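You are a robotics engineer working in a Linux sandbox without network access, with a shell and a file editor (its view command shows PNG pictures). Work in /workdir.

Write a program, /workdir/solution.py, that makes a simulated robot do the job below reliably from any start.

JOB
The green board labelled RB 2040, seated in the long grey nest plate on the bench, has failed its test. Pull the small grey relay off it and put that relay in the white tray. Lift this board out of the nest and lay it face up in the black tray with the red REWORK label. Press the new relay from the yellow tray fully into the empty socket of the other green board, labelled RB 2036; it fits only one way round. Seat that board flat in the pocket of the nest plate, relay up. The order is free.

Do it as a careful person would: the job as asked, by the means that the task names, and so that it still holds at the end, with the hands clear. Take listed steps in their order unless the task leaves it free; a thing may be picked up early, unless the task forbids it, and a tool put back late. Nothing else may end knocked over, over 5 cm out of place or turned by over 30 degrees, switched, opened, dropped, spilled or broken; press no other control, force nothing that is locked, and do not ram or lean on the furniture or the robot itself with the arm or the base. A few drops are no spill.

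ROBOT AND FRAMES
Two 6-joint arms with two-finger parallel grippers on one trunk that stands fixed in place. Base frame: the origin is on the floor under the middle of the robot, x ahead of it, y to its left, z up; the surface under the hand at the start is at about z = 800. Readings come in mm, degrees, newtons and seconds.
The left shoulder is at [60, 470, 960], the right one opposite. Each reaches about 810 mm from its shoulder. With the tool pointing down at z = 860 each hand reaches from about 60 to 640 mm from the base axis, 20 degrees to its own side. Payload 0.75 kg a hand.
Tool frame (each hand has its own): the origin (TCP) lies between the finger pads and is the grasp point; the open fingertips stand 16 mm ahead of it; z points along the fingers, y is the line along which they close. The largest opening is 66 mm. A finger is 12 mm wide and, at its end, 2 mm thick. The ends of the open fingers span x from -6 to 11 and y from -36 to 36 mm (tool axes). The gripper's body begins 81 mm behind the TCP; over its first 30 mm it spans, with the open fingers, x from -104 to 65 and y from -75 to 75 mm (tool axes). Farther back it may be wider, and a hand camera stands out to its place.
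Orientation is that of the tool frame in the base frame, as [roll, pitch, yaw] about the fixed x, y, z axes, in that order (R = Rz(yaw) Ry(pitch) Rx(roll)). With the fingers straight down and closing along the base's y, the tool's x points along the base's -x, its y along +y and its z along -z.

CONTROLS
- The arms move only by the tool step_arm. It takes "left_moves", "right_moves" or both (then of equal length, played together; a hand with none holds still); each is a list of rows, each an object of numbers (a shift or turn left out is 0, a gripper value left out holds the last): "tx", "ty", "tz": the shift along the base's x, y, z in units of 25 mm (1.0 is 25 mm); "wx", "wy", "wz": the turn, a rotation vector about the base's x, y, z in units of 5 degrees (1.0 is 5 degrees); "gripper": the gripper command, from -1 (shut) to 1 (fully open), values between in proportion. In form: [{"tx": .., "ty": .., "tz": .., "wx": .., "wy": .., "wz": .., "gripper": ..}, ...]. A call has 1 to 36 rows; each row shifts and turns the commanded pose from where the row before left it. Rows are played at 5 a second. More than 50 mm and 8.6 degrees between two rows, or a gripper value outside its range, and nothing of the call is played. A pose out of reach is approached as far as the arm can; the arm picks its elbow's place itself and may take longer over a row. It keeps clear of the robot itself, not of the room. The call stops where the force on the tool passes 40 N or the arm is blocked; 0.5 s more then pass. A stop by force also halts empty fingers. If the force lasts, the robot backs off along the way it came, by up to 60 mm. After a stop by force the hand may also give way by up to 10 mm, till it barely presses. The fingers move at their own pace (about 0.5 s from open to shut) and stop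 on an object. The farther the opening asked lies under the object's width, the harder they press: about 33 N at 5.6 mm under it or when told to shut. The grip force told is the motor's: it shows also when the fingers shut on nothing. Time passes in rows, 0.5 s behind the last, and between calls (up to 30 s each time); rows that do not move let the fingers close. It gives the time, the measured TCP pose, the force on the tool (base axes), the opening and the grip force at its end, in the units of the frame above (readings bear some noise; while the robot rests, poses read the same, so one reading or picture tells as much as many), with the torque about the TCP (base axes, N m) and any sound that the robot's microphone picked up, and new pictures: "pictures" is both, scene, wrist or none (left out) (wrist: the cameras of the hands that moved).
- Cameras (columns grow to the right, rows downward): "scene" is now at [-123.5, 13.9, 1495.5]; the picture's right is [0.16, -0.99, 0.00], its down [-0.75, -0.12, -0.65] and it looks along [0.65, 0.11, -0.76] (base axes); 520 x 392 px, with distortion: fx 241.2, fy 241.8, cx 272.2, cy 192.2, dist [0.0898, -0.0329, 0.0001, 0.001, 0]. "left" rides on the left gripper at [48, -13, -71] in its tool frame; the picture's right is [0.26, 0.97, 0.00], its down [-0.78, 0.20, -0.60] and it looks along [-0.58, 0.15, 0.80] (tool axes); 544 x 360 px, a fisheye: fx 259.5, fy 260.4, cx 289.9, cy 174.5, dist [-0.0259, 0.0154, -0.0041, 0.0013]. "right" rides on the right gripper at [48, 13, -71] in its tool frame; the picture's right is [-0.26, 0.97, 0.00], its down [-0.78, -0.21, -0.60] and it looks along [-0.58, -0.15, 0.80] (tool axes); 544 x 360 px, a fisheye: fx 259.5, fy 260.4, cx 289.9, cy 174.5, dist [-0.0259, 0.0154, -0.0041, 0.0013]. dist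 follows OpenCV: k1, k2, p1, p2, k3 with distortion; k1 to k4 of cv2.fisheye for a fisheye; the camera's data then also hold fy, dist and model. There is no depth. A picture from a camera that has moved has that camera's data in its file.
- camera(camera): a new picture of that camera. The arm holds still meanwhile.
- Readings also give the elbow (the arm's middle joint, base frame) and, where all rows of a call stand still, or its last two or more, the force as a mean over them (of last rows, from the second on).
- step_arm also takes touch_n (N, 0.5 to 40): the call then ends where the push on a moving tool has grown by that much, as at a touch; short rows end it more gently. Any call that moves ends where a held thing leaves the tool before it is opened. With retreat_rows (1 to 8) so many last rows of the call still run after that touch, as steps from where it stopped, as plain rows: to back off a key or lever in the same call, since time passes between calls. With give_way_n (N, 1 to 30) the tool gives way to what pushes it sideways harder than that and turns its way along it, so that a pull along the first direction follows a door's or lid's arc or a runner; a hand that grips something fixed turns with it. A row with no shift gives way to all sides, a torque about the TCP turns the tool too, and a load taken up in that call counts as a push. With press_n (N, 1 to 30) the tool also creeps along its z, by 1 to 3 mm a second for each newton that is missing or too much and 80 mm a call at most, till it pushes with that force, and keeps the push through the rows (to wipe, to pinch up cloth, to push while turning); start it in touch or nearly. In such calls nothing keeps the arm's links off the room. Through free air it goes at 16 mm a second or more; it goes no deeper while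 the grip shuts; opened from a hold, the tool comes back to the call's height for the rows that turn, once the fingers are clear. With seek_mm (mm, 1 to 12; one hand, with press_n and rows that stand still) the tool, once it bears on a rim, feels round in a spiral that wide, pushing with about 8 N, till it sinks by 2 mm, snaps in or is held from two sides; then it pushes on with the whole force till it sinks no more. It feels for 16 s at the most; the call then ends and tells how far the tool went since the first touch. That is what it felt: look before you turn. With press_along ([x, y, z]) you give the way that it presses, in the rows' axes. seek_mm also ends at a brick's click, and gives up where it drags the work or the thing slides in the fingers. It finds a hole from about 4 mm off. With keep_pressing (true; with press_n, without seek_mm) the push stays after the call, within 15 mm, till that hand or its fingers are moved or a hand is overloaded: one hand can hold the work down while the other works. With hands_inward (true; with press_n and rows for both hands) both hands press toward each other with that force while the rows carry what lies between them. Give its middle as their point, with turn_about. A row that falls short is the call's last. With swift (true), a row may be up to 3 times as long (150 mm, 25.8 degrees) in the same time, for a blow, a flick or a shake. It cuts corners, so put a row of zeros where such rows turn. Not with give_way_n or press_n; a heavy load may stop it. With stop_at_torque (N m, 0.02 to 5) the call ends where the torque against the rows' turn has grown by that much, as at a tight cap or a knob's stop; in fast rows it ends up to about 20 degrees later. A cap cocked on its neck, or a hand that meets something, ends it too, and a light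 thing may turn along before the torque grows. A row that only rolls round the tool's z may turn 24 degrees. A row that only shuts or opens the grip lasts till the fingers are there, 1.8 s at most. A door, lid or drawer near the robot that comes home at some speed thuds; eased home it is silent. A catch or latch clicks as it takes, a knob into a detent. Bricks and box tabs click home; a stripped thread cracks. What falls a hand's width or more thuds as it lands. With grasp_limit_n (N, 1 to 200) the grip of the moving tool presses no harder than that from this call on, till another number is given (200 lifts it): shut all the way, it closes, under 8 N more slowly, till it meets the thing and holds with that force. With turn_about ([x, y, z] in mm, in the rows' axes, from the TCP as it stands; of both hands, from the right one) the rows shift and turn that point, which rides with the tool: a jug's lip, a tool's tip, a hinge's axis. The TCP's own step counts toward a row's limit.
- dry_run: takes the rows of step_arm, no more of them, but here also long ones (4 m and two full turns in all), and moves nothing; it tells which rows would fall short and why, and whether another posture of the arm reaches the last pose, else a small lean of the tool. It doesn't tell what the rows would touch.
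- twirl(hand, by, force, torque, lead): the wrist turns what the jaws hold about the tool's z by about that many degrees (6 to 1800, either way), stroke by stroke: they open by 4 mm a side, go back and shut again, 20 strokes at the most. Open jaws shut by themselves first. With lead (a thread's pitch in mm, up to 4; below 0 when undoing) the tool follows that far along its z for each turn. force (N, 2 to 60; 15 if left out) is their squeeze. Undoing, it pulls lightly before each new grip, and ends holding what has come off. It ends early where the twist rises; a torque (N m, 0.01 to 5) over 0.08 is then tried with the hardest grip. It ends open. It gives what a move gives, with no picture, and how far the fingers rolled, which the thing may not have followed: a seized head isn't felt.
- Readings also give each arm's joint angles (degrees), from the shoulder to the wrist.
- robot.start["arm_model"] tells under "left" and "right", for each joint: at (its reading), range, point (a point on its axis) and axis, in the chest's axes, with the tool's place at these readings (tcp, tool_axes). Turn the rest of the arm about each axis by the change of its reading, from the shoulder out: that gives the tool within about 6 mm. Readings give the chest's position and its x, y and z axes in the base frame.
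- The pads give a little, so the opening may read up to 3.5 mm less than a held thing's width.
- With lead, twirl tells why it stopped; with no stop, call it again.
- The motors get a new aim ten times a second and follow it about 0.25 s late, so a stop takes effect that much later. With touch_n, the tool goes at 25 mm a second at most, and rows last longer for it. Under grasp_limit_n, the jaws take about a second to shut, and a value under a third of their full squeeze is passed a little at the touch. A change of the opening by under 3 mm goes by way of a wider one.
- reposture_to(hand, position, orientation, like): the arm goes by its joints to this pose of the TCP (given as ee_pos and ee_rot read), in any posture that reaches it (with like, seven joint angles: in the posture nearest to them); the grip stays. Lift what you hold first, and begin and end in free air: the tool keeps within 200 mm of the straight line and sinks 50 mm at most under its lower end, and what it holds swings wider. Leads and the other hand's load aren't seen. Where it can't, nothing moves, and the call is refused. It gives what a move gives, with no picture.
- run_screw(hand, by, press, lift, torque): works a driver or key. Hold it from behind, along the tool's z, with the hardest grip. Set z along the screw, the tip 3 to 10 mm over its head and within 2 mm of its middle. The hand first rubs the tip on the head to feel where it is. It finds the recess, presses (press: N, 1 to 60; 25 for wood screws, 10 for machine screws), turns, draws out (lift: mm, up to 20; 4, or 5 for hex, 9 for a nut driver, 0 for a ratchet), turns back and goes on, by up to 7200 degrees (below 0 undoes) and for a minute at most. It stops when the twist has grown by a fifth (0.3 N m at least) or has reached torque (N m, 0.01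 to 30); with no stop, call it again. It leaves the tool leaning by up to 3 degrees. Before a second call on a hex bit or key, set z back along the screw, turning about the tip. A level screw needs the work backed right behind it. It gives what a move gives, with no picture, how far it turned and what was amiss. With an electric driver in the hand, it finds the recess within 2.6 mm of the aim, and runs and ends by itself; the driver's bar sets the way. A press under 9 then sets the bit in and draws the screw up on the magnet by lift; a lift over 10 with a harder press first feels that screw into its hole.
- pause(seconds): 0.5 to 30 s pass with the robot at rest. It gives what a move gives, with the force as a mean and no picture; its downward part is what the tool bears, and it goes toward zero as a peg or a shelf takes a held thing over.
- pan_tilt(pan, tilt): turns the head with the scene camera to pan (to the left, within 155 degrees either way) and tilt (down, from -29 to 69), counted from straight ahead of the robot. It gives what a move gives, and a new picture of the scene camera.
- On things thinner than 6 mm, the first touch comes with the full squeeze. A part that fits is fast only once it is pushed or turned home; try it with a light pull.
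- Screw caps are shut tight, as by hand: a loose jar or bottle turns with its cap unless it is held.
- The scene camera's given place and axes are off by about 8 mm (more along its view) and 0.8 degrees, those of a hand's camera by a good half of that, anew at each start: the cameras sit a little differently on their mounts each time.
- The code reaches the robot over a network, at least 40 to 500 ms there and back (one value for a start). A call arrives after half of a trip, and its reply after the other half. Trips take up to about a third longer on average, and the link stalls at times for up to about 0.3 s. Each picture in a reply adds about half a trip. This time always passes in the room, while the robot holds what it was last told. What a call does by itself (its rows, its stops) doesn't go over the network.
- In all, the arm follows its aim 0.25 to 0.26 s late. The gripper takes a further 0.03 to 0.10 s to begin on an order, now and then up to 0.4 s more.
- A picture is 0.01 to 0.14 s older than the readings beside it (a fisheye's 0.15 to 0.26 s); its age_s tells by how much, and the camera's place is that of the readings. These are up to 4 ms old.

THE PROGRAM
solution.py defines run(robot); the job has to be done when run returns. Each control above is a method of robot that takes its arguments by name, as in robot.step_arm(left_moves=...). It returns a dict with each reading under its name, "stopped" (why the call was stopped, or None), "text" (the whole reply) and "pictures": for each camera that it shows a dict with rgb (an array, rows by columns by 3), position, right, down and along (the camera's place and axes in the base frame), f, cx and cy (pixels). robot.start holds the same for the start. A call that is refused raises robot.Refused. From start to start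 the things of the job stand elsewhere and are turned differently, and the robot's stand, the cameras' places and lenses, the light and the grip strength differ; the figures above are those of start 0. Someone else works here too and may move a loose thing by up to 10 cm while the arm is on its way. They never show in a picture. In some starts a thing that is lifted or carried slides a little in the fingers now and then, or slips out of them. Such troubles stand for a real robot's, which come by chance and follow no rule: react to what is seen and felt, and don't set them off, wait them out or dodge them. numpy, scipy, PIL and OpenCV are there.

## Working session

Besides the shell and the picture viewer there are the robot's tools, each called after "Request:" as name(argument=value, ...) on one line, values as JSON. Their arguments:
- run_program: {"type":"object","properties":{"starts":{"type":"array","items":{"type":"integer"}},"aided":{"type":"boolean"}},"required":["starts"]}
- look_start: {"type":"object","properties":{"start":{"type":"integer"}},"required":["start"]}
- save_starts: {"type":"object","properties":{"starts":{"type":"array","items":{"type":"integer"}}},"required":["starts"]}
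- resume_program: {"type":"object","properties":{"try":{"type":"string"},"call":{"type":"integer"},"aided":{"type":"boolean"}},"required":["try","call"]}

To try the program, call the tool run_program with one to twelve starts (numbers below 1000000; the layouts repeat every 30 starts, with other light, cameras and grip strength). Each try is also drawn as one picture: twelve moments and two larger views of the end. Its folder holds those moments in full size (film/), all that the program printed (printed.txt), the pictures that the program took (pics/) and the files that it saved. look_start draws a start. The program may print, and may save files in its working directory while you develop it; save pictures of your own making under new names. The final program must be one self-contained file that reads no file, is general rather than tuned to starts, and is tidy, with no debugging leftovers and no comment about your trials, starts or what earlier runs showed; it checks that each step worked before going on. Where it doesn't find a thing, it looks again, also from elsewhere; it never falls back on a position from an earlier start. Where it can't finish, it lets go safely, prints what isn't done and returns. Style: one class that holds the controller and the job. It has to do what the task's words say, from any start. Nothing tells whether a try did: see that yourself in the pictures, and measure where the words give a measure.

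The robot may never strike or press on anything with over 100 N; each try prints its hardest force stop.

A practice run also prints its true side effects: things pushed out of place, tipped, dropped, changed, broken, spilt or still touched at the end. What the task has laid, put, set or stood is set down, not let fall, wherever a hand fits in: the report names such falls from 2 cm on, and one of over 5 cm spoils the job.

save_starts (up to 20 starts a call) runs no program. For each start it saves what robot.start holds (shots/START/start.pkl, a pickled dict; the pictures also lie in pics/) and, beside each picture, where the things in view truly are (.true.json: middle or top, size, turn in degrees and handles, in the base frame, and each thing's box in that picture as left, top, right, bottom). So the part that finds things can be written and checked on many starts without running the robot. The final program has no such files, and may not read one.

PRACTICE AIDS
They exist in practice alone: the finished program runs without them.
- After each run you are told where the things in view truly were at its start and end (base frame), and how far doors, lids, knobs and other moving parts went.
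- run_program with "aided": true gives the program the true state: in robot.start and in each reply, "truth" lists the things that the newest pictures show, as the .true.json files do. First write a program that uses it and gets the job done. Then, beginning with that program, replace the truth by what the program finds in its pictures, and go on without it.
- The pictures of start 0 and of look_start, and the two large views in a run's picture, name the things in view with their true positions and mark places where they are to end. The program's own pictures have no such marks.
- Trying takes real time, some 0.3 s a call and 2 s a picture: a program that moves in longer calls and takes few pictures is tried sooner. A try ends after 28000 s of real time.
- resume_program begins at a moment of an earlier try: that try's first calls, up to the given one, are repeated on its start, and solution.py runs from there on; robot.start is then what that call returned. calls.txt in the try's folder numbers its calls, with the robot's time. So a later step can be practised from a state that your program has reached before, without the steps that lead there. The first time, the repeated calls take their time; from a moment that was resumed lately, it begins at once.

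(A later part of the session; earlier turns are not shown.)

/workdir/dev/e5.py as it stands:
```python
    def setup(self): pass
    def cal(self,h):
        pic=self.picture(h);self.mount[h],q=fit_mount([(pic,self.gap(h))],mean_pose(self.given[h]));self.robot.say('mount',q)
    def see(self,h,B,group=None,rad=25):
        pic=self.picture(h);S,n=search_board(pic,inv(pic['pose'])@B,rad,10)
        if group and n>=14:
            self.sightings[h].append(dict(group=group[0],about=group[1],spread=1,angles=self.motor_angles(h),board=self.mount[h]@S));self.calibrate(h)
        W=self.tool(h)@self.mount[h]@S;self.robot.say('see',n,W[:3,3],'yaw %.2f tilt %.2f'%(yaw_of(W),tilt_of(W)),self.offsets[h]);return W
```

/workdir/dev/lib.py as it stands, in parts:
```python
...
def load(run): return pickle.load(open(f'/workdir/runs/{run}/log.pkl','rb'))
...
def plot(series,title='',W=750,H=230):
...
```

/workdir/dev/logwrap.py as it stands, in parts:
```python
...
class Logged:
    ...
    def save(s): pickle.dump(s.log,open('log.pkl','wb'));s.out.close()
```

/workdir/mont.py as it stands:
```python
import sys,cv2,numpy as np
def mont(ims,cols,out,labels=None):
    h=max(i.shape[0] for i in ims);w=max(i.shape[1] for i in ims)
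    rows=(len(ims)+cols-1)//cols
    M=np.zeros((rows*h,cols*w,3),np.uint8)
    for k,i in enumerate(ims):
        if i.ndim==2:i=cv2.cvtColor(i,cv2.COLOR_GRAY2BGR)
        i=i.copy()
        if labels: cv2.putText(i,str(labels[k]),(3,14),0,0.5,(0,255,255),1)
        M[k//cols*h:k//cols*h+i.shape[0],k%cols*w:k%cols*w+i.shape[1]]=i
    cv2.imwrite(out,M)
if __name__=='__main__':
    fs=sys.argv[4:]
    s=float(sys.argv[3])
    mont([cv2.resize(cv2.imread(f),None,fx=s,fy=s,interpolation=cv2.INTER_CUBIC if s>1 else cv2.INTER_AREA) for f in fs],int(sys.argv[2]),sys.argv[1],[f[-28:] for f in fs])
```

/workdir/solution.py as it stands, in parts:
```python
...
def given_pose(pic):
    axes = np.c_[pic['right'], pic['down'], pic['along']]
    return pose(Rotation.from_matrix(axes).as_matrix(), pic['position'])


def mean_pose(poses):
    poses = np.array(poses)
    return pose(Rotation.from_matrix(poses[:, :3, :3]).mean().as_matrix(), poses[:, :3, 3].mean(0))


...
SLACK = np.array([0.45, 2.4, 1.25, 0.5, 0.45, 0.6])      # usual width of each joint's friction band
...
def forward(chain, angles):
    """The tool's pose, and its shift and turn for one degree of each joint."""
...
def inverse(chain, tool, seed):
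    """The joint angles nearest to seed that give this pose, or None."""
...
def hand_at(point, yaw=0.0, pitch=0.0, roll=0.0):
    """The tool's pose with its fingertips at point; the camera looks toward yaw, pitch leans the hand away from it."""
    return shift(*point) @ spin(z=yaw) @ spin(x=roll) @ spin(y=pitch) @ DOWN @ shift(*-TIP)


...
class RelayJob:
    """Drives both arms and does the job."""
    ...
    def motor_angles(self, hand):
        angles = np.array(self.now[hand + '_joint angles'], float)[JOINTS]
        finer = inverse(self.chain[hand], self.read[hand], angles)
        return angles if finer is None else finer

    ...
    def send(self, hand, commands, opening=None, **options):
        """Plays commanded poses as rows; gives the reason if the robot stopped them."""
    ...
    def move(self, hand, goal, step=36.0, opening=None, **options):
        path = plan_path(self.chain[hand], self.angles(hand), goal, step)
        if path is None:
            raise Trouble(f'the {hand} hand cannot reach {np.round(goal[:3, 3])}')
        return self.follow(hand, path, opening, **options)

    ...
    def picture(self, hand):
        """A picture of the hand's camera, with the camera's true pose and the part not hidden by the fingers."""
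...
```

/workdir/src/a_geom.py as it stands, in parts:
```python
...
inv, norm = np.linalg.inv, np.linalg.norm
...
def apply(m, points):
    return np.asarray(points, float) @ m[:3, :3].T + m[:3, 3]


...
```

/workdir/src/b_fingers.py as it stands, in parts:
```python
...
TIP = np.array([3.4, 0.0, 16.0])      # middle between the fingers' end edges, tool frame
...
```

View /workdir/start0/pics/000_scene.png

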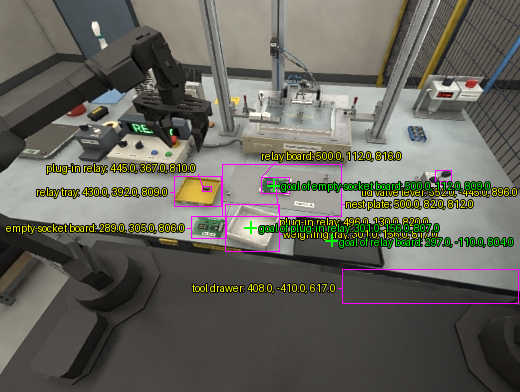

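```bash
cd /workdir && ls runs/007_start4 runs/007_start4/pics | head -80; cat runs/007_start4/dbg.txt | tail -40; cat runs/007_start4/calls.txt | head -20; ls shots/0 shots/0/pics; cat shots/0/pics/*scene.true.json | head -c 4000
```

```text
runs/007_start4:
calls.txt
dbg.txt
film
film.png
log.pkl
pics
printed.txt
solution.py

runs/007_start4/pics:
000_left.json
000_left.png
000_right.json
000_right.png
000_scene.json
000_scene.png
004_left.json
004_left.png
006_left.json
006_left.png
009_left.json
009_left.png
011_left.json
011_left.png
014_left.json
014_left.png
016_left.json
016_left.png
018_left.json
018_left.png
021_left.json
021_left.png
023_left.json
023_left.png
025_left.json
025_left.png
028_left.json
028_left.png
030_left.json
030_left.png
032_left.json
032_left.png
035_left.json
035_left.png
037_left.json
037_left.png
039_left.json
039_left.png
042_left.json
042_left.png
044_left.json
044_left.png
046_left.json
046_left.png
049_left.json
049_left.png
051_left.json
051_left.png
053_left.json
053_left.png
056_left.json
056_left.png
058_left.json
058_left.png
060_left.json
060_left.png
063_left.json
063_left.png
065_left.json
065_left.png
067_left.json
067_left.png
071_left.json
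071_left.png
079_left.json
079_left.png
081_left.json
081_left.png
083_left.json
25 1 3 miss 1.26 true [ 0.33  0.25 -0.93  0.43 -0.23 -0.25] w [0.23 2.17 0.89 0.27 0.22 0.32]
27 see 36 [503.06 198.34 812.35] yaw 89.92 tilt 0.20 [ 0.43  0.11 -0.07 -3.02 -0.09  1.8 ]
27 2 0 miss 0.49 true [-0.17 -0.07 -0.22 -0.05 -0.09 -0.04] w [0.22 2.26 1.   0.27 0.28 0.34]
29 see 36 [503.25 198.16 812.48] yaw 89.95 tilt 0.19 [ 0.43  0.11 -0.07 -3.02 -0.09  1.8 ]
29 2 1 miss 0.97 true [-0.65  0.04  0.9  -0.12  0.24 -0.09] w [0.26 2.05 0.74 0.25 0.28 0.34]
31 see 37 [503.33 198.2  812.3 ] yaw 89.94 tilt 0.22 [ 0.43  0.11 -0.07 -3.02 -0.09  1.8 ]
31 2 2 miss 2.48 true [ 1.27 -1.48  1.6  -0.34 -0.04 -0.09] w [0.26 2.22 0.81 0.25 0.27 0.5 ]
33 see 36 [502.91 198.36 812.28] yaw 89.92 tilt 0.20 [ 0.43  0.11 -0.07 -3.02 -0.09  1.8 ]
33 2 3 miss 0.68 true [-0.11 -0.23  0.78 -0.2   0.3   0.34] w [0.32 2.3  0.86 0.25 0.28 0.39]
35 see 34 [503.03 198.4  812.43] yaw 89.94 tilt 0.16 [ 0.43  0.11 -0.07 -3.02 -0.09  1.8 ]
35 3 0 miss 1.01 true [ 0.39  0.14 -0.74  0.05 -0.06 -0.07] w [0.29 2.31 0.7  0.25 0.23 0.35]
37 see 36 [503.07 198.45 812.19] yaw 89.95 tilt 0.18 [ 0.43  0.11 -0.07 -3.02 -0.09  1.8 ]
37 3 1 miss 1.81 true [-1.53 -0.39  0.99 -0.13  0.22 -0.09] w [0.25 2.32 0.62 0.25 0.23 0.39]
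39 see 36 [502.76 198.31 812.28] yaw 89.92 tilt 0.22 [ 0.43  0.11 -0.07 -3.02 -0.09  1.8 ]
39 3 2 miss 2.16 true [ 1.2   1.18 -1.07  0.31 -0.43  0.2 ] w [0.27 2.29 0.62 0.25 0.23 0.3 ]
41 see 34 [502.84 198.36 812.06] yaw 89.93 tilt 0.19 [ 0.43  0.11 -0.07 -3.02 -0.09  1.8 ]
41 3 3 miss 0.85 true [-0.52 -0.46  0.14 -0.13  0.09 -0.24] w [0.29 2.28 0.64 0.27 0.22 0.3 ]
43 see 37 [502.91 198.52 812.13] yaw 89.90 tilt 0.20 [ 0.43  0.11 -0.07 -3.02 -0.09  1.8 ]
43 4 0 miss 1.57 true [-0.08  1.19 -1.15  0.16  0.02  0.08] w [0.3  2.24 0.74 0.35 0.23 0.3 ]
45 see 36 [503.27 198.24 812.12] yaw 89.92 tilt 0.24 [ 0.43  0.11 -0.07 -3.02 -0.09  1.8 ]
45 4 1 miss 0.79 true [ 0.34 -0.24  0.61  0.08 -0.1   0.13] w [0.27 2.24 0.62 0.31 0.23 0.4 ]
47 see 36 [503.02 198.51 812.25] yaw 89.91 tilt 0.16 [ 0.43  0.11 -0.07 -3.02 -0.09  1.8 ]
47 4 2 miss 2.08 true [-1.62 -1.33  0.9  -0.24  0.32 -0.23] w [0.27 2.19 0.72 0.25 0.23 0.3 ]
49 see 36 [503.06 198.35 812.08] yaw 89.90 tilt 0.21 [ 0.43  0.11 -0.07 -3.02 -0.09  1.8 ]
49 4 3 miss 0.74 true [-0.   -0.32  0.78 -0.06 -0.04  0.03] w [0.25 2.15 0.75 0.25 0.23 0.3 ]
51 see 36 [503.04 198.5  811.99] yaw 89.94 tilt 0.16 [ 0.43  0.11 -0.07 -3.02 -0.09  1.8 ]
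51 5 0 miss 1.54 true [-0.54 -0.49 -1.55  0.03  0.02 -0.11] w [0.23 2.26 0.71 0.3  0.23 0.31]
53 see 36 [503.11 198.23 812.39] yaw 89.92 tilt 0.23 [ 0.43  0.11 -0.07 -3.02 -0.09  1.8 ]
53 5 1 miss 2.01 true [ 1.16 -0.09 -1.87 -0.16 -0.18  0.25] w [0.23 2.37 0.65 0.25 0.34 0.3 ]
55 see 37 [503.02 198.18 812.34] yaw 89.93 tilt 0.19 [ 0.43  0.11 -0.07 -3.02 -0.09  1.8 ]
55 5 2 miss 2.27 true [ 1.08  1.66 -0.77  0.48 -0.25 -0.07] w [0.24 2.37 0.82 0.26 0.23 0.3 ]
57 see 36 [503.01 198.42 812.4 ] yaw 89.93 tilt 0.15 [ 0.43  0.11 -0.07 -3.02 -0.09  1.8 ]
57 5 3 miss 1.31 true [-1.09  0.03  1.25 -0.09  0.08 -0.11] w [0.23 2.3  0.77 0.29 0.24 0.35]
60 see 29 [503.04 198.52 812.3 ] yaw 89.91 tilt 0.22 [ 0.43  0.11 -0.07 -3.02 -0.09  1.8 ]
66 see 28 [503.14 198.29 812.41] yaw 89.87 tilt 0.32 [ 0.43  0.11 -0.07 -3.02 -0.09  1.8 ]
66 at [-0.18 -0.52  0.75 -0.36  0.11 -0.04]
68 gap 11.2 32.7
70 12 [498.54 216.6  824.69] 11.2 [-9.1, 5.3, -4.6] {'name': 'relay board', 'centre': [500.0, 193.0, 820.0], 'size': [100.0, 70.0, 12.0], 'yaw': 90.0, 'tilt': 1, 'foot_top_z': [813.0, 826.0]} [{'name': 'plug-in relay', 'centre': [496.0, 211.0, 824.0], 'size': [28.0, 12.0, 12.0], 'yaw': 90.0, 'tilt': 1, 'foot_top_z': [818.0, 830.0]}, {'name': 'plug-in relay', 'centre': [445.0, 448.0, 810.0], 'size': [28.0, 12.0, 12.0], 'yaw': 90.0, 'tilt': 0, 'foot_top_z': [804.0, 816.0]}]
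72 20 [499.46 216.3  830.81] 11.2 [1.0, -2.2, -4.3] {'name': 'relay board', 'centre': [501.0, 193.0, 826.0], 'size': [100.0, 70.0, 12.0], 'yaw': 90.0, 'tilt': 1, 'foot_top_z': [819.0, 832.0]} [{'name': 'plug-in relay', 'centre': [497.0, 211.0, 830.0], 'size': [28.0, 12.0, 12.0], 'yaw': 90.0, 'tilt': 1, 'foot_top_z': [824.0, 836.0]}, {'name': 'plug-in relay', 'centre': [445.0, 448.0, 810.0], 'size': [28.0, 12.0, 12.0], 'yaw': 90.0, 'tilt': 0, 'foot_top_z': [804.0, 816.0]}]
74 40 [498.42 216.53 850.74] 11.2 [-8.2, 4.1, -5.6] {'name': 'relay board', 'centre': [499.0, 193.0, 846.0], 'size': [100.0, 70.0, 12.0], 'yaw': 90.0, 'tilt': 1, 'foot_top_z': [839.0, 852.0]} [{'name': 'plug-in relay', 'centre': [496.0, 211.0, 849.0], 'size': [28.0, 12.0, 12.0], 'yaw': 90.0, 'tilt': 1, 'foot_top_z': [843.0, 856.0]}, {'name': 'plug-in relay', 'centre': [445.0, 448.0, 810.0], 'size': [28.0, 12.0, 12.0], 'yaw': 90.0, 'tilt': 0, 'foot_top_z': [804.0, 816.0]}]
1 4.1 s step_arm
2 8.2 s step_arm
3 8.5 s camera
4 11.1 s step_arm
5 11.3 s camera
6 18.3 s step_arm
7 18.6 s camera
8 21.9 s step_arm
9 22.3 s camera
10 25.0 s step_arm
11 25.2 s camera
12 27.2 s step_arm
13 27.5 s camera
14 29.4 s step_arm
15 29.7 s camera
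16 31.7 s step_arm
17 31.9 s camera
18 33.8 s step_arm
19 34.1 s camera
20 36.1 s step_arm
shots/0:
pics
start.pkl

shots/0/pics:
000_left.json
000_left.png
000_left.true.json
000_right.json
000_right.png
000_right.true.json
000_scene.json
000_scene.png
000_scene.true.json
{"time_s": 0.0, "things": [{"name": "relay board", "centre": [500.0, 112.0, 816.0], "size": [100.0, 70.0, 12.0], "yaw": 90.0, "tilt": 0, "foot_top_z": [810.0, 822.0], "box": [261, 177, 289, 193]}, {"name": "plug-in relay", "centre": [496.0, 130.0, 820.0], "size": [28.0, 12.0, 12.0], "yaw": 90.0, "tilt": 0, "foot_top_z": [814.0, 826.0], "box": [267, 181, 275, 186]}, {"name": "weighing tray", "centre": [301.0, 156.0, 817.0], "size": [140.0, 120.0, 35.0], "yaw": -101.0, "tilt": 0, "foot_top_z": [800.0, 835.0], "box": [225, 204, 279, 251]}, {"name": "rework tray", "top": [297.0, -110.0, 804.0], "size": [248.0, 128.0], "yaw": -88.0}, {"name": "empty-socket board", "centre": [289.0, 305.0, 806.0], "size": [100.0, 70.0, 12.0], "yaw": 90.0, "tilt": 0, "foot_top_z": [800.0, 811.0], "box": [191, 216, 226, 238]}, {"name": "grey nest pocket", "top": [500.0, 112.0, 809.0], "size": [102.0, 72.0], "yaw": 90.0}, {"name": "lid valve lever", "centre": [552.0, -445.0, 896.0], "handles": [[549.0, -445.0, 902.0]], "moves": "turns", "axis": [0.0, 1.0, 0.0], "pivot": [580.0, -445.0, 836.0], "now": -25.0, "shut_open": [-25.0, 25.0], "box": [435, 170, 451, 181]}, {"name": "plug-in relay", "centre": [445.0, 367.0, 810.0], "size": [28.0, 12.0, 12.0], "yaw": 90.0, "tilt": 0, "foot_top_z": [804.0, 816.0], "box": [202, 186, 211, 191]}, {"name": "relay tray", "centre": [430.0, 392.0, 809.0], "size": [140.0, 120.0, 18.0], "yaw": 90.0, "tilt": 0, "foot_top_z": [800.0, 818.0], "box": [174, 176, 221, 206]}, {"name": "tool drawer", "centre":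 [408.0, -410.0, 617.0], "handles": [[221.0, -410.0, 650.0]], "moves": "slides", "axis": [-1.0, 0.0, 0.0], "now": 0.0, "shut_open": [0.0, 380.0], "box": [342, 269, 518, 303]}, {"name": "nest plate", "centre": [500.0, 82.0, 812.0], "size": [424.0, 200.0, 24.0], "yaw": 90.0, "tilt": 0, "foot_top_z": [800.0, 824.0], "box": [222, 164, 341, 216]}]}
```

```bash
cd /workdir && ls runs/007_start4/pics/*.png | tail -12 && python mont.py view/m.png 2 1.5 runs/007_start4/pics/004_left.png runs/007_start4/pics/067_left.png runs/007_start4/pics/079_left.png runs/007_start4/pics/081_left.png
```

```text
runs/007_start4/pics/058_left.png
runs/007_start4/pics/060_left.png
runs/007_start4/pics/063_left.png
runs/007_start4/pics/065_left.png
runs/007_start4/pics/067_left.png
runs/007_start4/pics/071_left.png
runs/007_start4/pics/079_left.png
runs/007_start4/pics/081_left.png
runs/007_start4/pics/083_left.png
runs/007_start4/pics/086_left.png
runs/007_start4/pics/088_left.png
runs/007_start4/pics/089_scene.png
```

View /workdir/view/m.png

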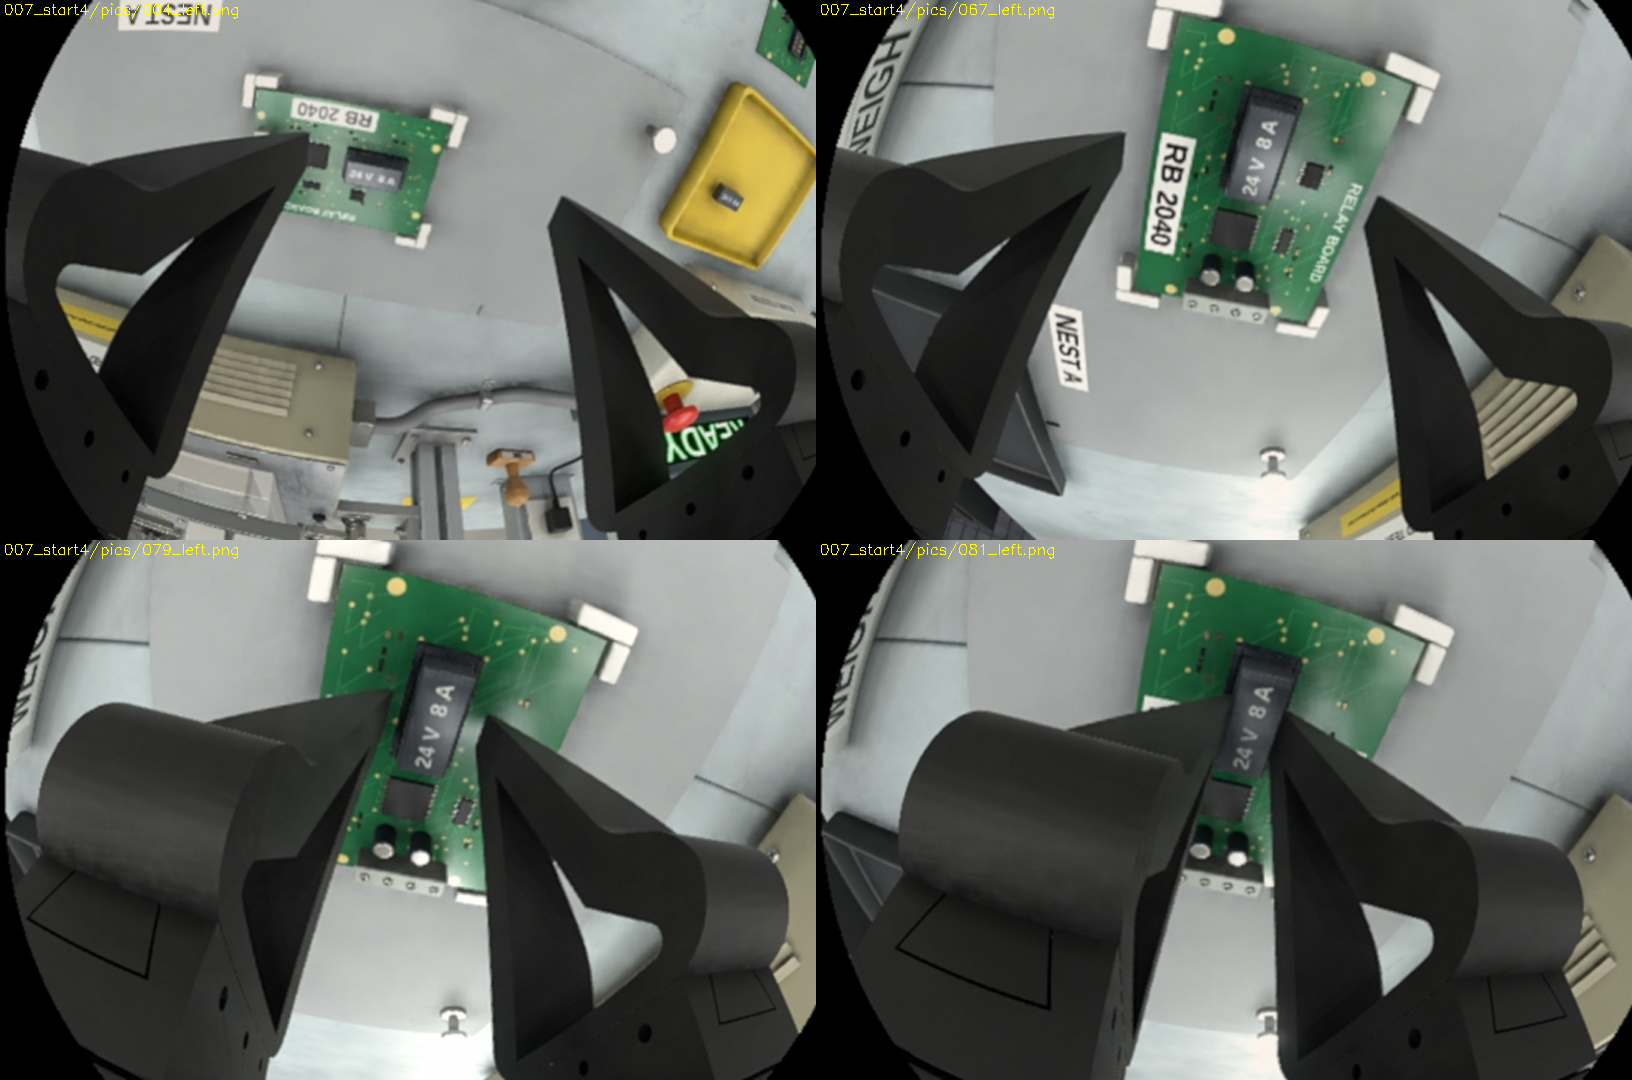

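```bash
cd /workdir && cat dev/e4.py dev/t_step.py dev/t_kp.py; python dev/t_step.py; python dev/t_kp.py; ls -t view | head -5
```

```text
def run(robot):
    x=X(robot)
    try:
        x.move('left',[430,250,900],down(-90))
        for ax in range(6):
            for sg,n in ((1,10),(-1,14)):
                for i in range(n):
                    p,R=x.cmd['left'];d=np.zeros(6);d[ax]=sg*[1,1,2,.3,.3,.3][ax]
                    x.move('left',p+d[:3],Ro.from_rotvec(d[3:],degrees=True).as_matrix()@R,hold=0,tag='st')
        for i in range(6):
            x.note(robot.pause(seconds=4),'pause')
        print(x.o['text'])
        print(robot.dry_run(left_moves=[{'tx':4.0},{'tx':4.0},{'tx':4.0}]))
        print(robot.dry_run(left_moves=[{'tz':1.0}]))
    finally: x.save()
from t_kin import *
def ik(am,M,q):
    q=np.array(q,float)
    for i in range(6): q+=np.linalg.solve(jac(am,[0,0,960],q),between(fk(am,[0,0,960],q),M))
    return q
if __name__=='__main__':
    L=load('006_start9');h='left';am=L[0]['arm_model'][h];A=[]
    for o in L[1:]:
        q=np.array(o[h+'_joint angles'])[J];A.append(np.r_[ik(am,pose(o['cmd'][h][1],o['cmd'][h][0]),q),ik(am,tool(o,h),q),o[h+'_wrist_force'],o['cmd'][h][0],o[h+'_ee_pos']])
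    A=np.array(A);A[:,:12]-=np.r_[A[0,:6],A[0,:6]]
    mont([plot([A[:,k],A[:,6+k],A[:,6+k]-A[:,k]],f'q{k}') for k in range(6)]+[plot(list(A[:,12:15].T),'F')]+[plot([A[:,15+k],A[:,18+k]],'xyz'[k]) for k in range(3)],2,'../view/a.png')
from t_step import *
L=load('006_start9');h='left';am=L[0]['arm_model'][h];E=[];Tq=[]
for o in L[1:]:
    q=np.array(o[h+'_joint angles'])[J];E.append(q-ik(am,pose(o['cmd'][h][1],o['cmd'][h][0]),q))
    j=jac(am,[0,0,960],q);j[:3]*=180/np.pi/1000;Tq.append(j.T@np.r_[o[h+'_wrist_force'],o[h+'_wrist_torque']])
E=np.array(E);Tq=np.array(Tq);ims=[]
for k in range(6):
    p=np.polyfit(E[:,k],Tq[:,k],1);print(k,p,np.std(Tq[:,k]-np.polyval(p,E[:,k])).round(2),Tq[:,k].min().round(2),Tq[:,k].max().round(2));ims.append(plot([Tq[:,k],np.polyval(p,E[:,k])],str(k)))
mont(ims,2,'../view/a.png')
print(np.array([o[h+'_joint angles'] for o in L[120:140]]).T)
L=load('004_start0')
print(np.array([to_vector(inv(tool(o,'left'))@ortho(campose(o['pictures']['left']))) for o in L if 'left' in o.get('pictures',{})]).std(0))
for o in L:
    if o['tag']=='fing':print(o['left_ee_pos'],o['left_ee_rot'],o['pictures']['left']['position'])
m.png
a.png
b.png
c.pngTraceback (most recent call last):
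  File "/workdir/dev/t_step.py", line 1, in <module>
    from t_kin import *
  File "/workdir/dev/t_kin.py", line 2, in <module>
    data=pickle.load(open('kin.pkl','rb'))
                     ~~~~^^^^^^^^^^^^^^^^
FileNotFoundError: [Errno 2] No such file or directory: 'kin.pkl'
Traceback (most recent call last):
  File "/workdir/dev/t_kp.py", line 1, in <module>
    from t_step import *
  File "/workdir/dev/t_step.py", line 1, in <module>
    from t_kin import *
  File "/workdir/dev/t_kin.py", line 2, in <module>
    data=pickle.load(open('kin.pkl','rb'))
                     ~~~~^^^^^^^^^^^^^^^^
FileNotFoundError: [Errno 2] No such file or directory: 'kin.pkl'
```

```bash
cd /workdir/dev && python t_step.py
```

```text
(no output)
```

View /workdir/view/a.png

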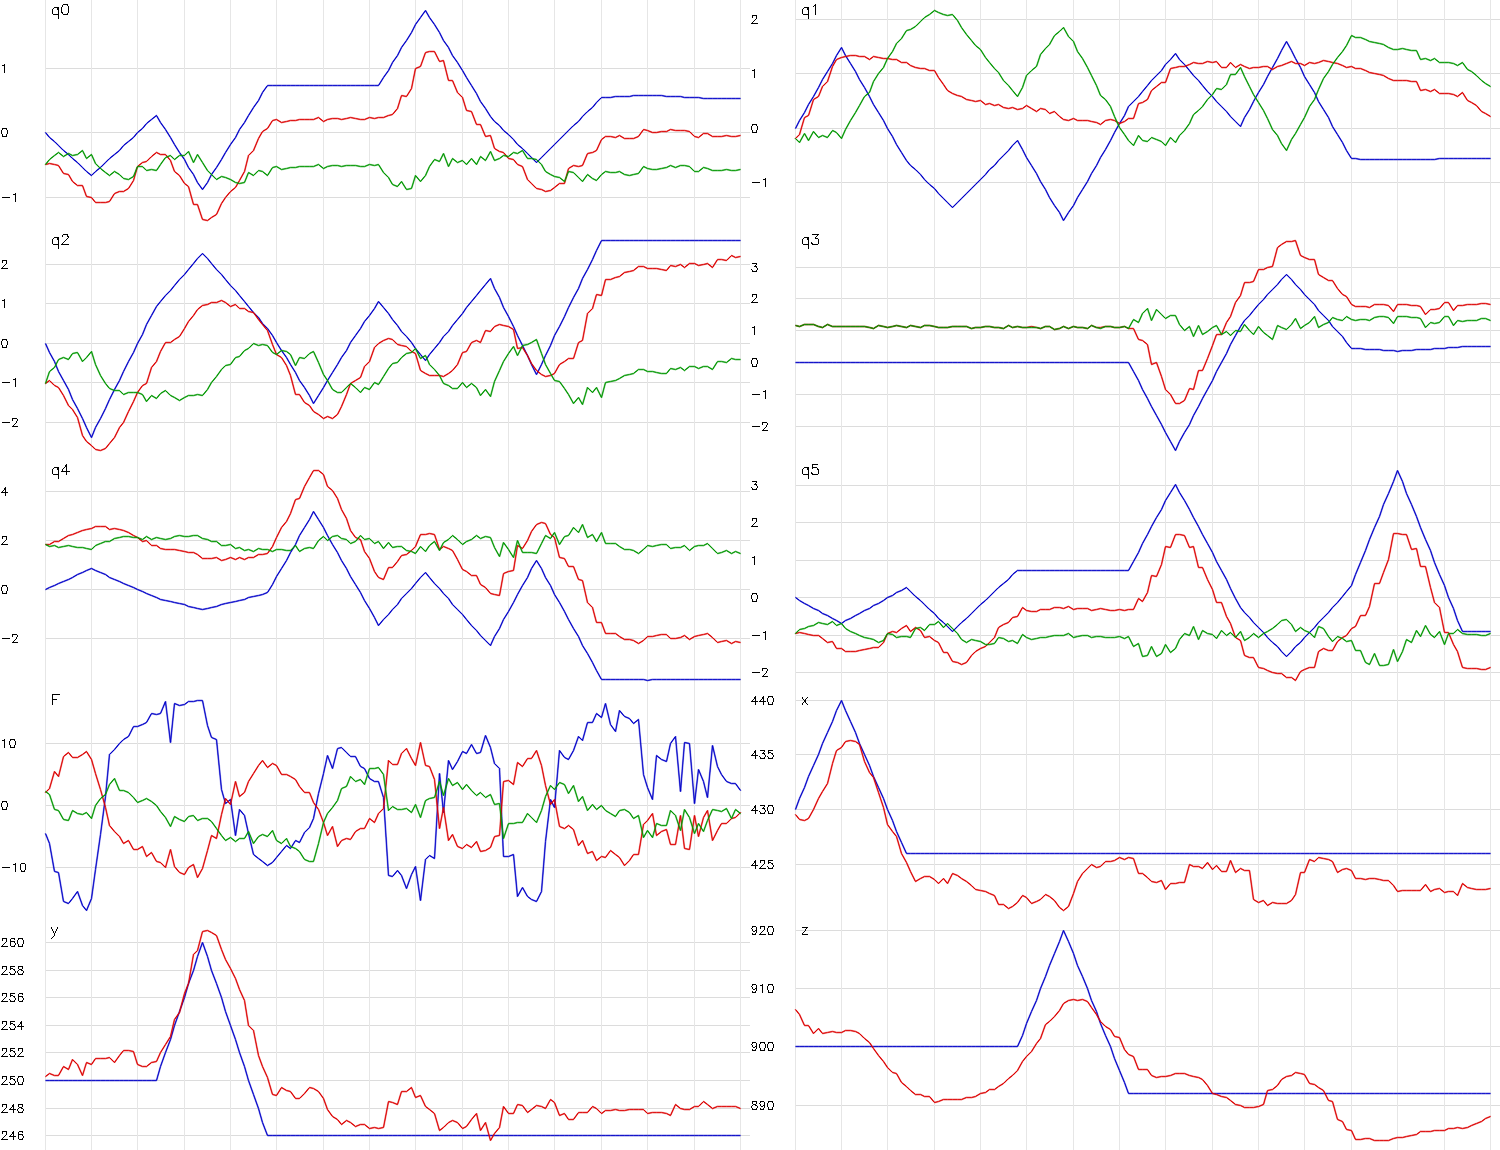

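```bash
cd /workdir && cat > dev/e6r.py <<'EOF'
def run(robot):
    r=Logged(robot);j=RelayJob(r);r.job=j;h='left';D=[]
    try:
        j.move(h,hand_at([400,250,850],-30))
        c=j.chain[h];q0=inverse(c,j.command[h],j.motor_angles(h))
        def go(tag,qs):
            j.send(h,[forward(c,q)[0] for q in qs]);raw=j.motor_angles(h);j.picture(h);r.log[-1].pop('pictures')
            D.append((tag,qs[-1],raw,r.cam.copy(),j.now['t'],j.now['left_wrist_force']))
        cam=r.r.camera
        def camera(**kw):
            o=cam(**kw);r.cam=given_pose(o['pictures'][h]);r.log.append(dict(o));return o
        r.camera=camera
        go('init',[q0-SLACK-1]*3+[q0]*3)
        for i in range(1,25): go('ramp',[q0+0.04*i])
        rng=np.random.default_rng(0)
        for i in range(12):
            q=q0+rng.uniform(-.2,.2,6);go('kick',[q-SLACK*1.3-0.8]*3+[q]*3)
        for i in range(12):
            q=q0+rng.uniform(-.2,.2,6);go('slope',[q-SLACK*1.3-1.2]*3+[q-1.2,q-0.9,q-0.6,q-0.3]+[q]*3)
        for i in range(12):
            q=q0+rng.uniform(-.2,.2,6);go('dither',[q+(SLACK*0.7+0.6)*(1-k/12)*(-1)**k for k in range(12) for _ in (0,1)]+[q])
        for i in range(12):
            q=q0+rng.uniform(-.2,.2,6);go('dither1',[q+(SLACK*0.8+0.8)*(1-k/16)*(-1)**k for k in range(16)]+[q])
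    finally:
        pickle.dump((D,c,mean_pose(j.given[h])),open('D.pkl','wb'));r.save()
EOF
cat src/[a-m]_*.py dev/e5.py dev/logwrap.py dev/e6r.py > solution.py
```

```text
(no output)
```

Request:
run_program(starts=[4,9], aided=true)

```text
start 4: the program ran to its end; ended at 256 s after 147 calls; force stops 0; side effects: none; picture: runs/008_start4/film.png
truly, at the start (base frame, mm): relay board middle [500.0, 193.0, 816.0], turned 90.0 degrees; plug-in relay middle [496.0, 211.0, 820.0], turned 90.0 degrees; weighing tray middle [294.0, 241.0, 817.0], turned -126.0 degrees; rework tray top [330.0, -27.0, 804.0], turned 90.0 degrees; empty-socket board middle [290.0, 445.0, 806.0], turned 7.0 degrees; grey nest pocket top [500.0, 193.0, 809.0], turned 90.0 degrees; rework tray middle [330.0, -27.0, 811.0], turned 90.0 degrees; relay tray middle [430.0, 473.0, 809.0], turned 90.0 degrees; plug-in relay middle [445.0, 448.0, 810.0], turned 90.0 degrees; start button middle [555.0, 497.0, 860.0], slid to -0.0 (shut 0.0, open 4.0); reset button middle [555.0, 555.0, 860.0], slid to -0.0 (shut 0.0, open 4.0); emergency stop button middle [620.0, 505.0, 878.0], slid to 0.0 (shut 0.0, open 8.0); mode dial middle [580.0, 630.0, 864.0], turned to 0.0 degrees (shut 0.0, open 120.0); nest plate middle [500.0, 163.0, 812.0], turned 90.0 degrees; tester power switch middle [580.0, 698.0, 864.0], turned to 60.0 degrees (shut 0.0, open 60.0)
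truly, at the end (base frame, mm): relay board middle [500.0, 193.0, 816.0], turned 90.0 degrees; plug-in relay middle [496.0, 211.0, 820.0], turned 90.0 degrees; weighing tray middle [294.0, 241.0, 817.0], turned -126.0 degrees; rework tray top [330.0, -27.0, 804.0], turned 90.0 degrees; empty-socket board middle [290.0, 445.0, 806.0], turned 7.0 degrees; grey nest pocket top [500.0, 193.0, 809.0], turned 90.0 degrees; nest plate middle [500.0, 163.0, 812.0], turned 90.0 degrees; plug-in relay middle [445.0, 448.0, 810.0], turned 90.0 degrees; relay tray middle [430.0, 473.0, 809.0], turned 90.0 degrees; rework tray middle [330.0, -27.0, 811.0], turned 90.0 degrees; start button middle [555.0, 497.0, 860.0], slid to -0.0 (shut 0.0, open 4.0); emergency stop button middle [620.0, 505.0, 878.0], slid to 0.0 (shut 0.0, open 8.0); outer clamp bar middle [824.0, 217.0, 917.0], turned to 0.0 degrees (shut 0.0, open 88.0); outer toggle clamp middle [835.0, 245.0, 952.0], turned to -0.0 degrees (shut 0.0, open 58.0)
truly, parts that move: start button slides from 0 (shut) to 4 (open) mm: -0 at the start, -0 to -0 on the way, -0 at the end; reset button slides from 0 (shut) to 4 (open) mm: -0 at the start, -0 to -0 on the way, -0 at the end; emergency stop button slides from 0 (shut) to 8 (open) mm: 0 at the start, 0 to 0 on the way, 0 at the end; mode dial turns from 0 (shut) to 120 (open) degrees: 0 at the start, 0 to 0 on the way, 0 at the end; tester power switch turns from 0 (shut) to 60 (open) degrees: 60 at the start, 60 to 60 on the way, 60 at the end; outer clamp bar turns from 0 (shut) to 88 (open) degrees: 0 at the start, 0 to 0 on the way, 0 at the end; outer toggle clamp turns from 0 (shut) to 58 (open) degrees: -0 at the start, -0 to -0 on the way, -0 at the end

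start 9: the program ran to its end; ended at 270 s after 147 calls; force stops 0; side effects: none; picture: runs/008_start9/film.png
truly, at the start (base frame, mm): relay board middle [455.0, 10.0, 816.0], turned 90.0 degrees; plug-in relay middle [451.0, 28.0, 820.0], turned 90.0 degrees; weighing tray middle [275.0, 10.0, 817.0], turned 90.0 degrees; rework tray top [285.0, -210.0, 804.0], turned 90.0 degrees; empty-socket board middle [276.0, 165.0, 806.0], turned 178.0 degrees; grey nest pocket top [455.0, 10.0, 809.0], turned 90.0 degrees; plug-in relay middle [400.0, 265.0, 810.0], turned 90.0 degrees; relay tray middle [385.0, 290.0, 809.0], turned 90.0 degrees; nest plate middle [455.0, -20.0, 812.0], turned 90.0 degrees; rework tray middle [285.0, -210.0, 811.0], turned 90.0 degrees; start button middle [555.0, 497.0, 860.0], slid to -0.0 (shut 0.0, open 4.0)
truly, at the end (base frame, mm): relay board middle [455.0, 10.0, 816.0], turned 90.0 degrees; plug-in relay middle [451.0, 28.0, 820.0], turned 90.0 degrees; weighing tray middle [275.0, 10.0, 817.0], turned 90.0 degrees; rework tray top [285.0, -210.0, 804.0], turned 90.0 degrees; empty-socket board middle [276.0, 165.0, 806.0], turned 178.0 degrees; grey nest pocket top [455.0, 10.0, 809.0], turned 90.0 degrees; plug-in relay middle [400.0, 265.0, 810.0], turned 90.0 degrees; relay tray middle [385.0, 290.0, 809.0], turned 90.0 degrees; nest plate middle [455.0, -20.0, 812.0], turned 90.0 degrees; start button middle [555.0, 497.0, 860.0], slid to -0.0 (shut 0.0, open 4.0); rework tray middle [285.0, -210.0, 811.0], turned 90.0 degrees; emergency stop button middle [620.0, 505.0, 878.0], slid to 0.0 (shut 0.0, open 8.0); reset button middle [555.0, 555.0, 860.0], slid to -0.0 (shut 0.0, open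 4.0); outer clamp bar middle [824.0, 217.0, 917.0], turned to 0.0 degrees (shut 0.0, open 88.0); outer toggle clamp middle [835.0, 245.0, 952.0], turned to -0.0 degrees (shut 0.0, open 58.0)
truly, parts that move: start button slides from 0 (shut) to 4 (open) mm: -0 at the start, -0 to -0 on the way, -0 at the end; emergency stop button slides from 0 (shut) to 8 (open) mm: 0 at the start, 0 to 0 on the way, 0 at the end; reset button slides from 0 (shut) to 4 (open) mm: -0 at the start, -0 to -0 on the way, -0 at the end; mode dial turns from 0 (shut) to 120 (open) degrees: 0 at the start, 0 to 0 on the way, 0 at the end; outer clamp bar turns from 0 (shut) to 88 (open) degrees: 0 at the start, 0 to 0 on the way, 0 at the end; outer toggle clamp turns from 0 (shut) to 58 (open) degrees: -0 at the start, -0 to -0 on the way, -0 at the end
```

```bash
cd /workdir/dev && cat > t_id.py <<'EOF'
from lib import *
ims=[]
for run in sys.argv[1:]:
    D,c,M=pickle.load(open(f'../runs/{run}/D.pkl','rb'))
    tag=np.array([d[0] for d in D]);C=np.array([d[1] for d in D]);Rw=np.array([d[2] for d in D]);Q=np.array([inverse(c,d[3]@inv(M),d[2]) for d in D])
    P=np.array([apply(d[3]@inv(M),TIP)-apply(forward(c,d[1])[0],TIP) for d in D])
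    for t in dict.fromkeys(tag): print(run,t,(Q-C)[tag==t].mean(0),(Q-C)[tag==t].std(0).round(3).tolist(),'tip',P[tag==t].std(0))
    ims.append([plot([C[:,k]-C[0,k],Q[:,k]-Q[0,k],Q[:,k]-Q[0,k]-C[:,k]+C[0,k],Rw[:,k]-Q[0,k]],f'q{k}') for k in range(6)])
mont([i for p in zip(*ims) for i in p],len(ims),'../view/a.png')
EOF
python t_id.py 008_start4 008_start9
```

```text
008_start4 init [ 0.04 -1.    0.68 -0.1  -0.8   0.05] [0.0, 0.0, 0.0, 0.0, 0.0, 0.0] tip [0. 0. 0.]
008_start4 ramp [-0.03 -0.65  0.65 -0.2  -0.63 -0.  ] [0.073, 0.128, 0.08, 0.112, 0.204, 0.13] tip [0.72 0.53 0.71]
008_start4 kick [-0.09 -0.78  0.24 -0.24 -0.4  -0.01] [0.154, 0.196, 0.34, 0.121, 0.19, 0.205] tip [1.58 0.96 0.79]
008_start4 slope [ 0.03 -0.68  0.37 -0.26 -0.66  0.03] [0.069, 0.07, 0.143, 0.083, 0.132, 0.148] tip [0.73 0.64 0.58]
008_start4 dither [ 0.14  0.17  1.04  0.02 -0.69  0.15] [0.101, 0.143, 0.187, 0.056, 0.067, 0.138] tip [1.17 0.71 0.99]
008_start4 dither1 [ 0.21 -0.15  1.18 -0.04 -0.6   0.29] [0.062, 0.096, 0.168, 0.088, 0.135, 0.149] tip [0.72 0.71 0.87]
008_start9 init [-0.34 -1.11  0.04  1.06  0.06 -1.05] [0.0, 0.0, 0.0, 0.0, 0.0, 0.0] tip [0. 0. 0.]
008_start9 ramp [-0.41 -1.01  0.21  0.88  0.12 -1.01] [0.048, 0.051, 0.066, 0.1, 0.117, 0.111] tip [0.51 0.6  0.31]
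008_start9 kick [-0.46 -0.95 -0.11  0.92  0.23 -1.12] [0.09, 0.143, 0.24, 0.105, 0.23, 0.158] tip [0.9  0.68 0.79]
008_start9 slope [-0.56 -0.89 -0.11  0.92  0.21 -1.16] [0.07, 0.08, 0.145, 0.124, 0.2, 0.17] tip [0.64 0.35 0.6 ]
008_start9 dither [-0.43  0.12  0.29  0.95  0.32 -0.76] [0.114, 0.218, 0.156, 0.076, 0.157, 0.09] tip [0.7  0.79 1.61]
008_start9 dither1 [-0.53  0.07  0.32  0.9   0.27 -0.89] [0.112, 0.115, 0.132, 0.135, 0.148, 0.217] tip [0.91 0.55 0.98]
```

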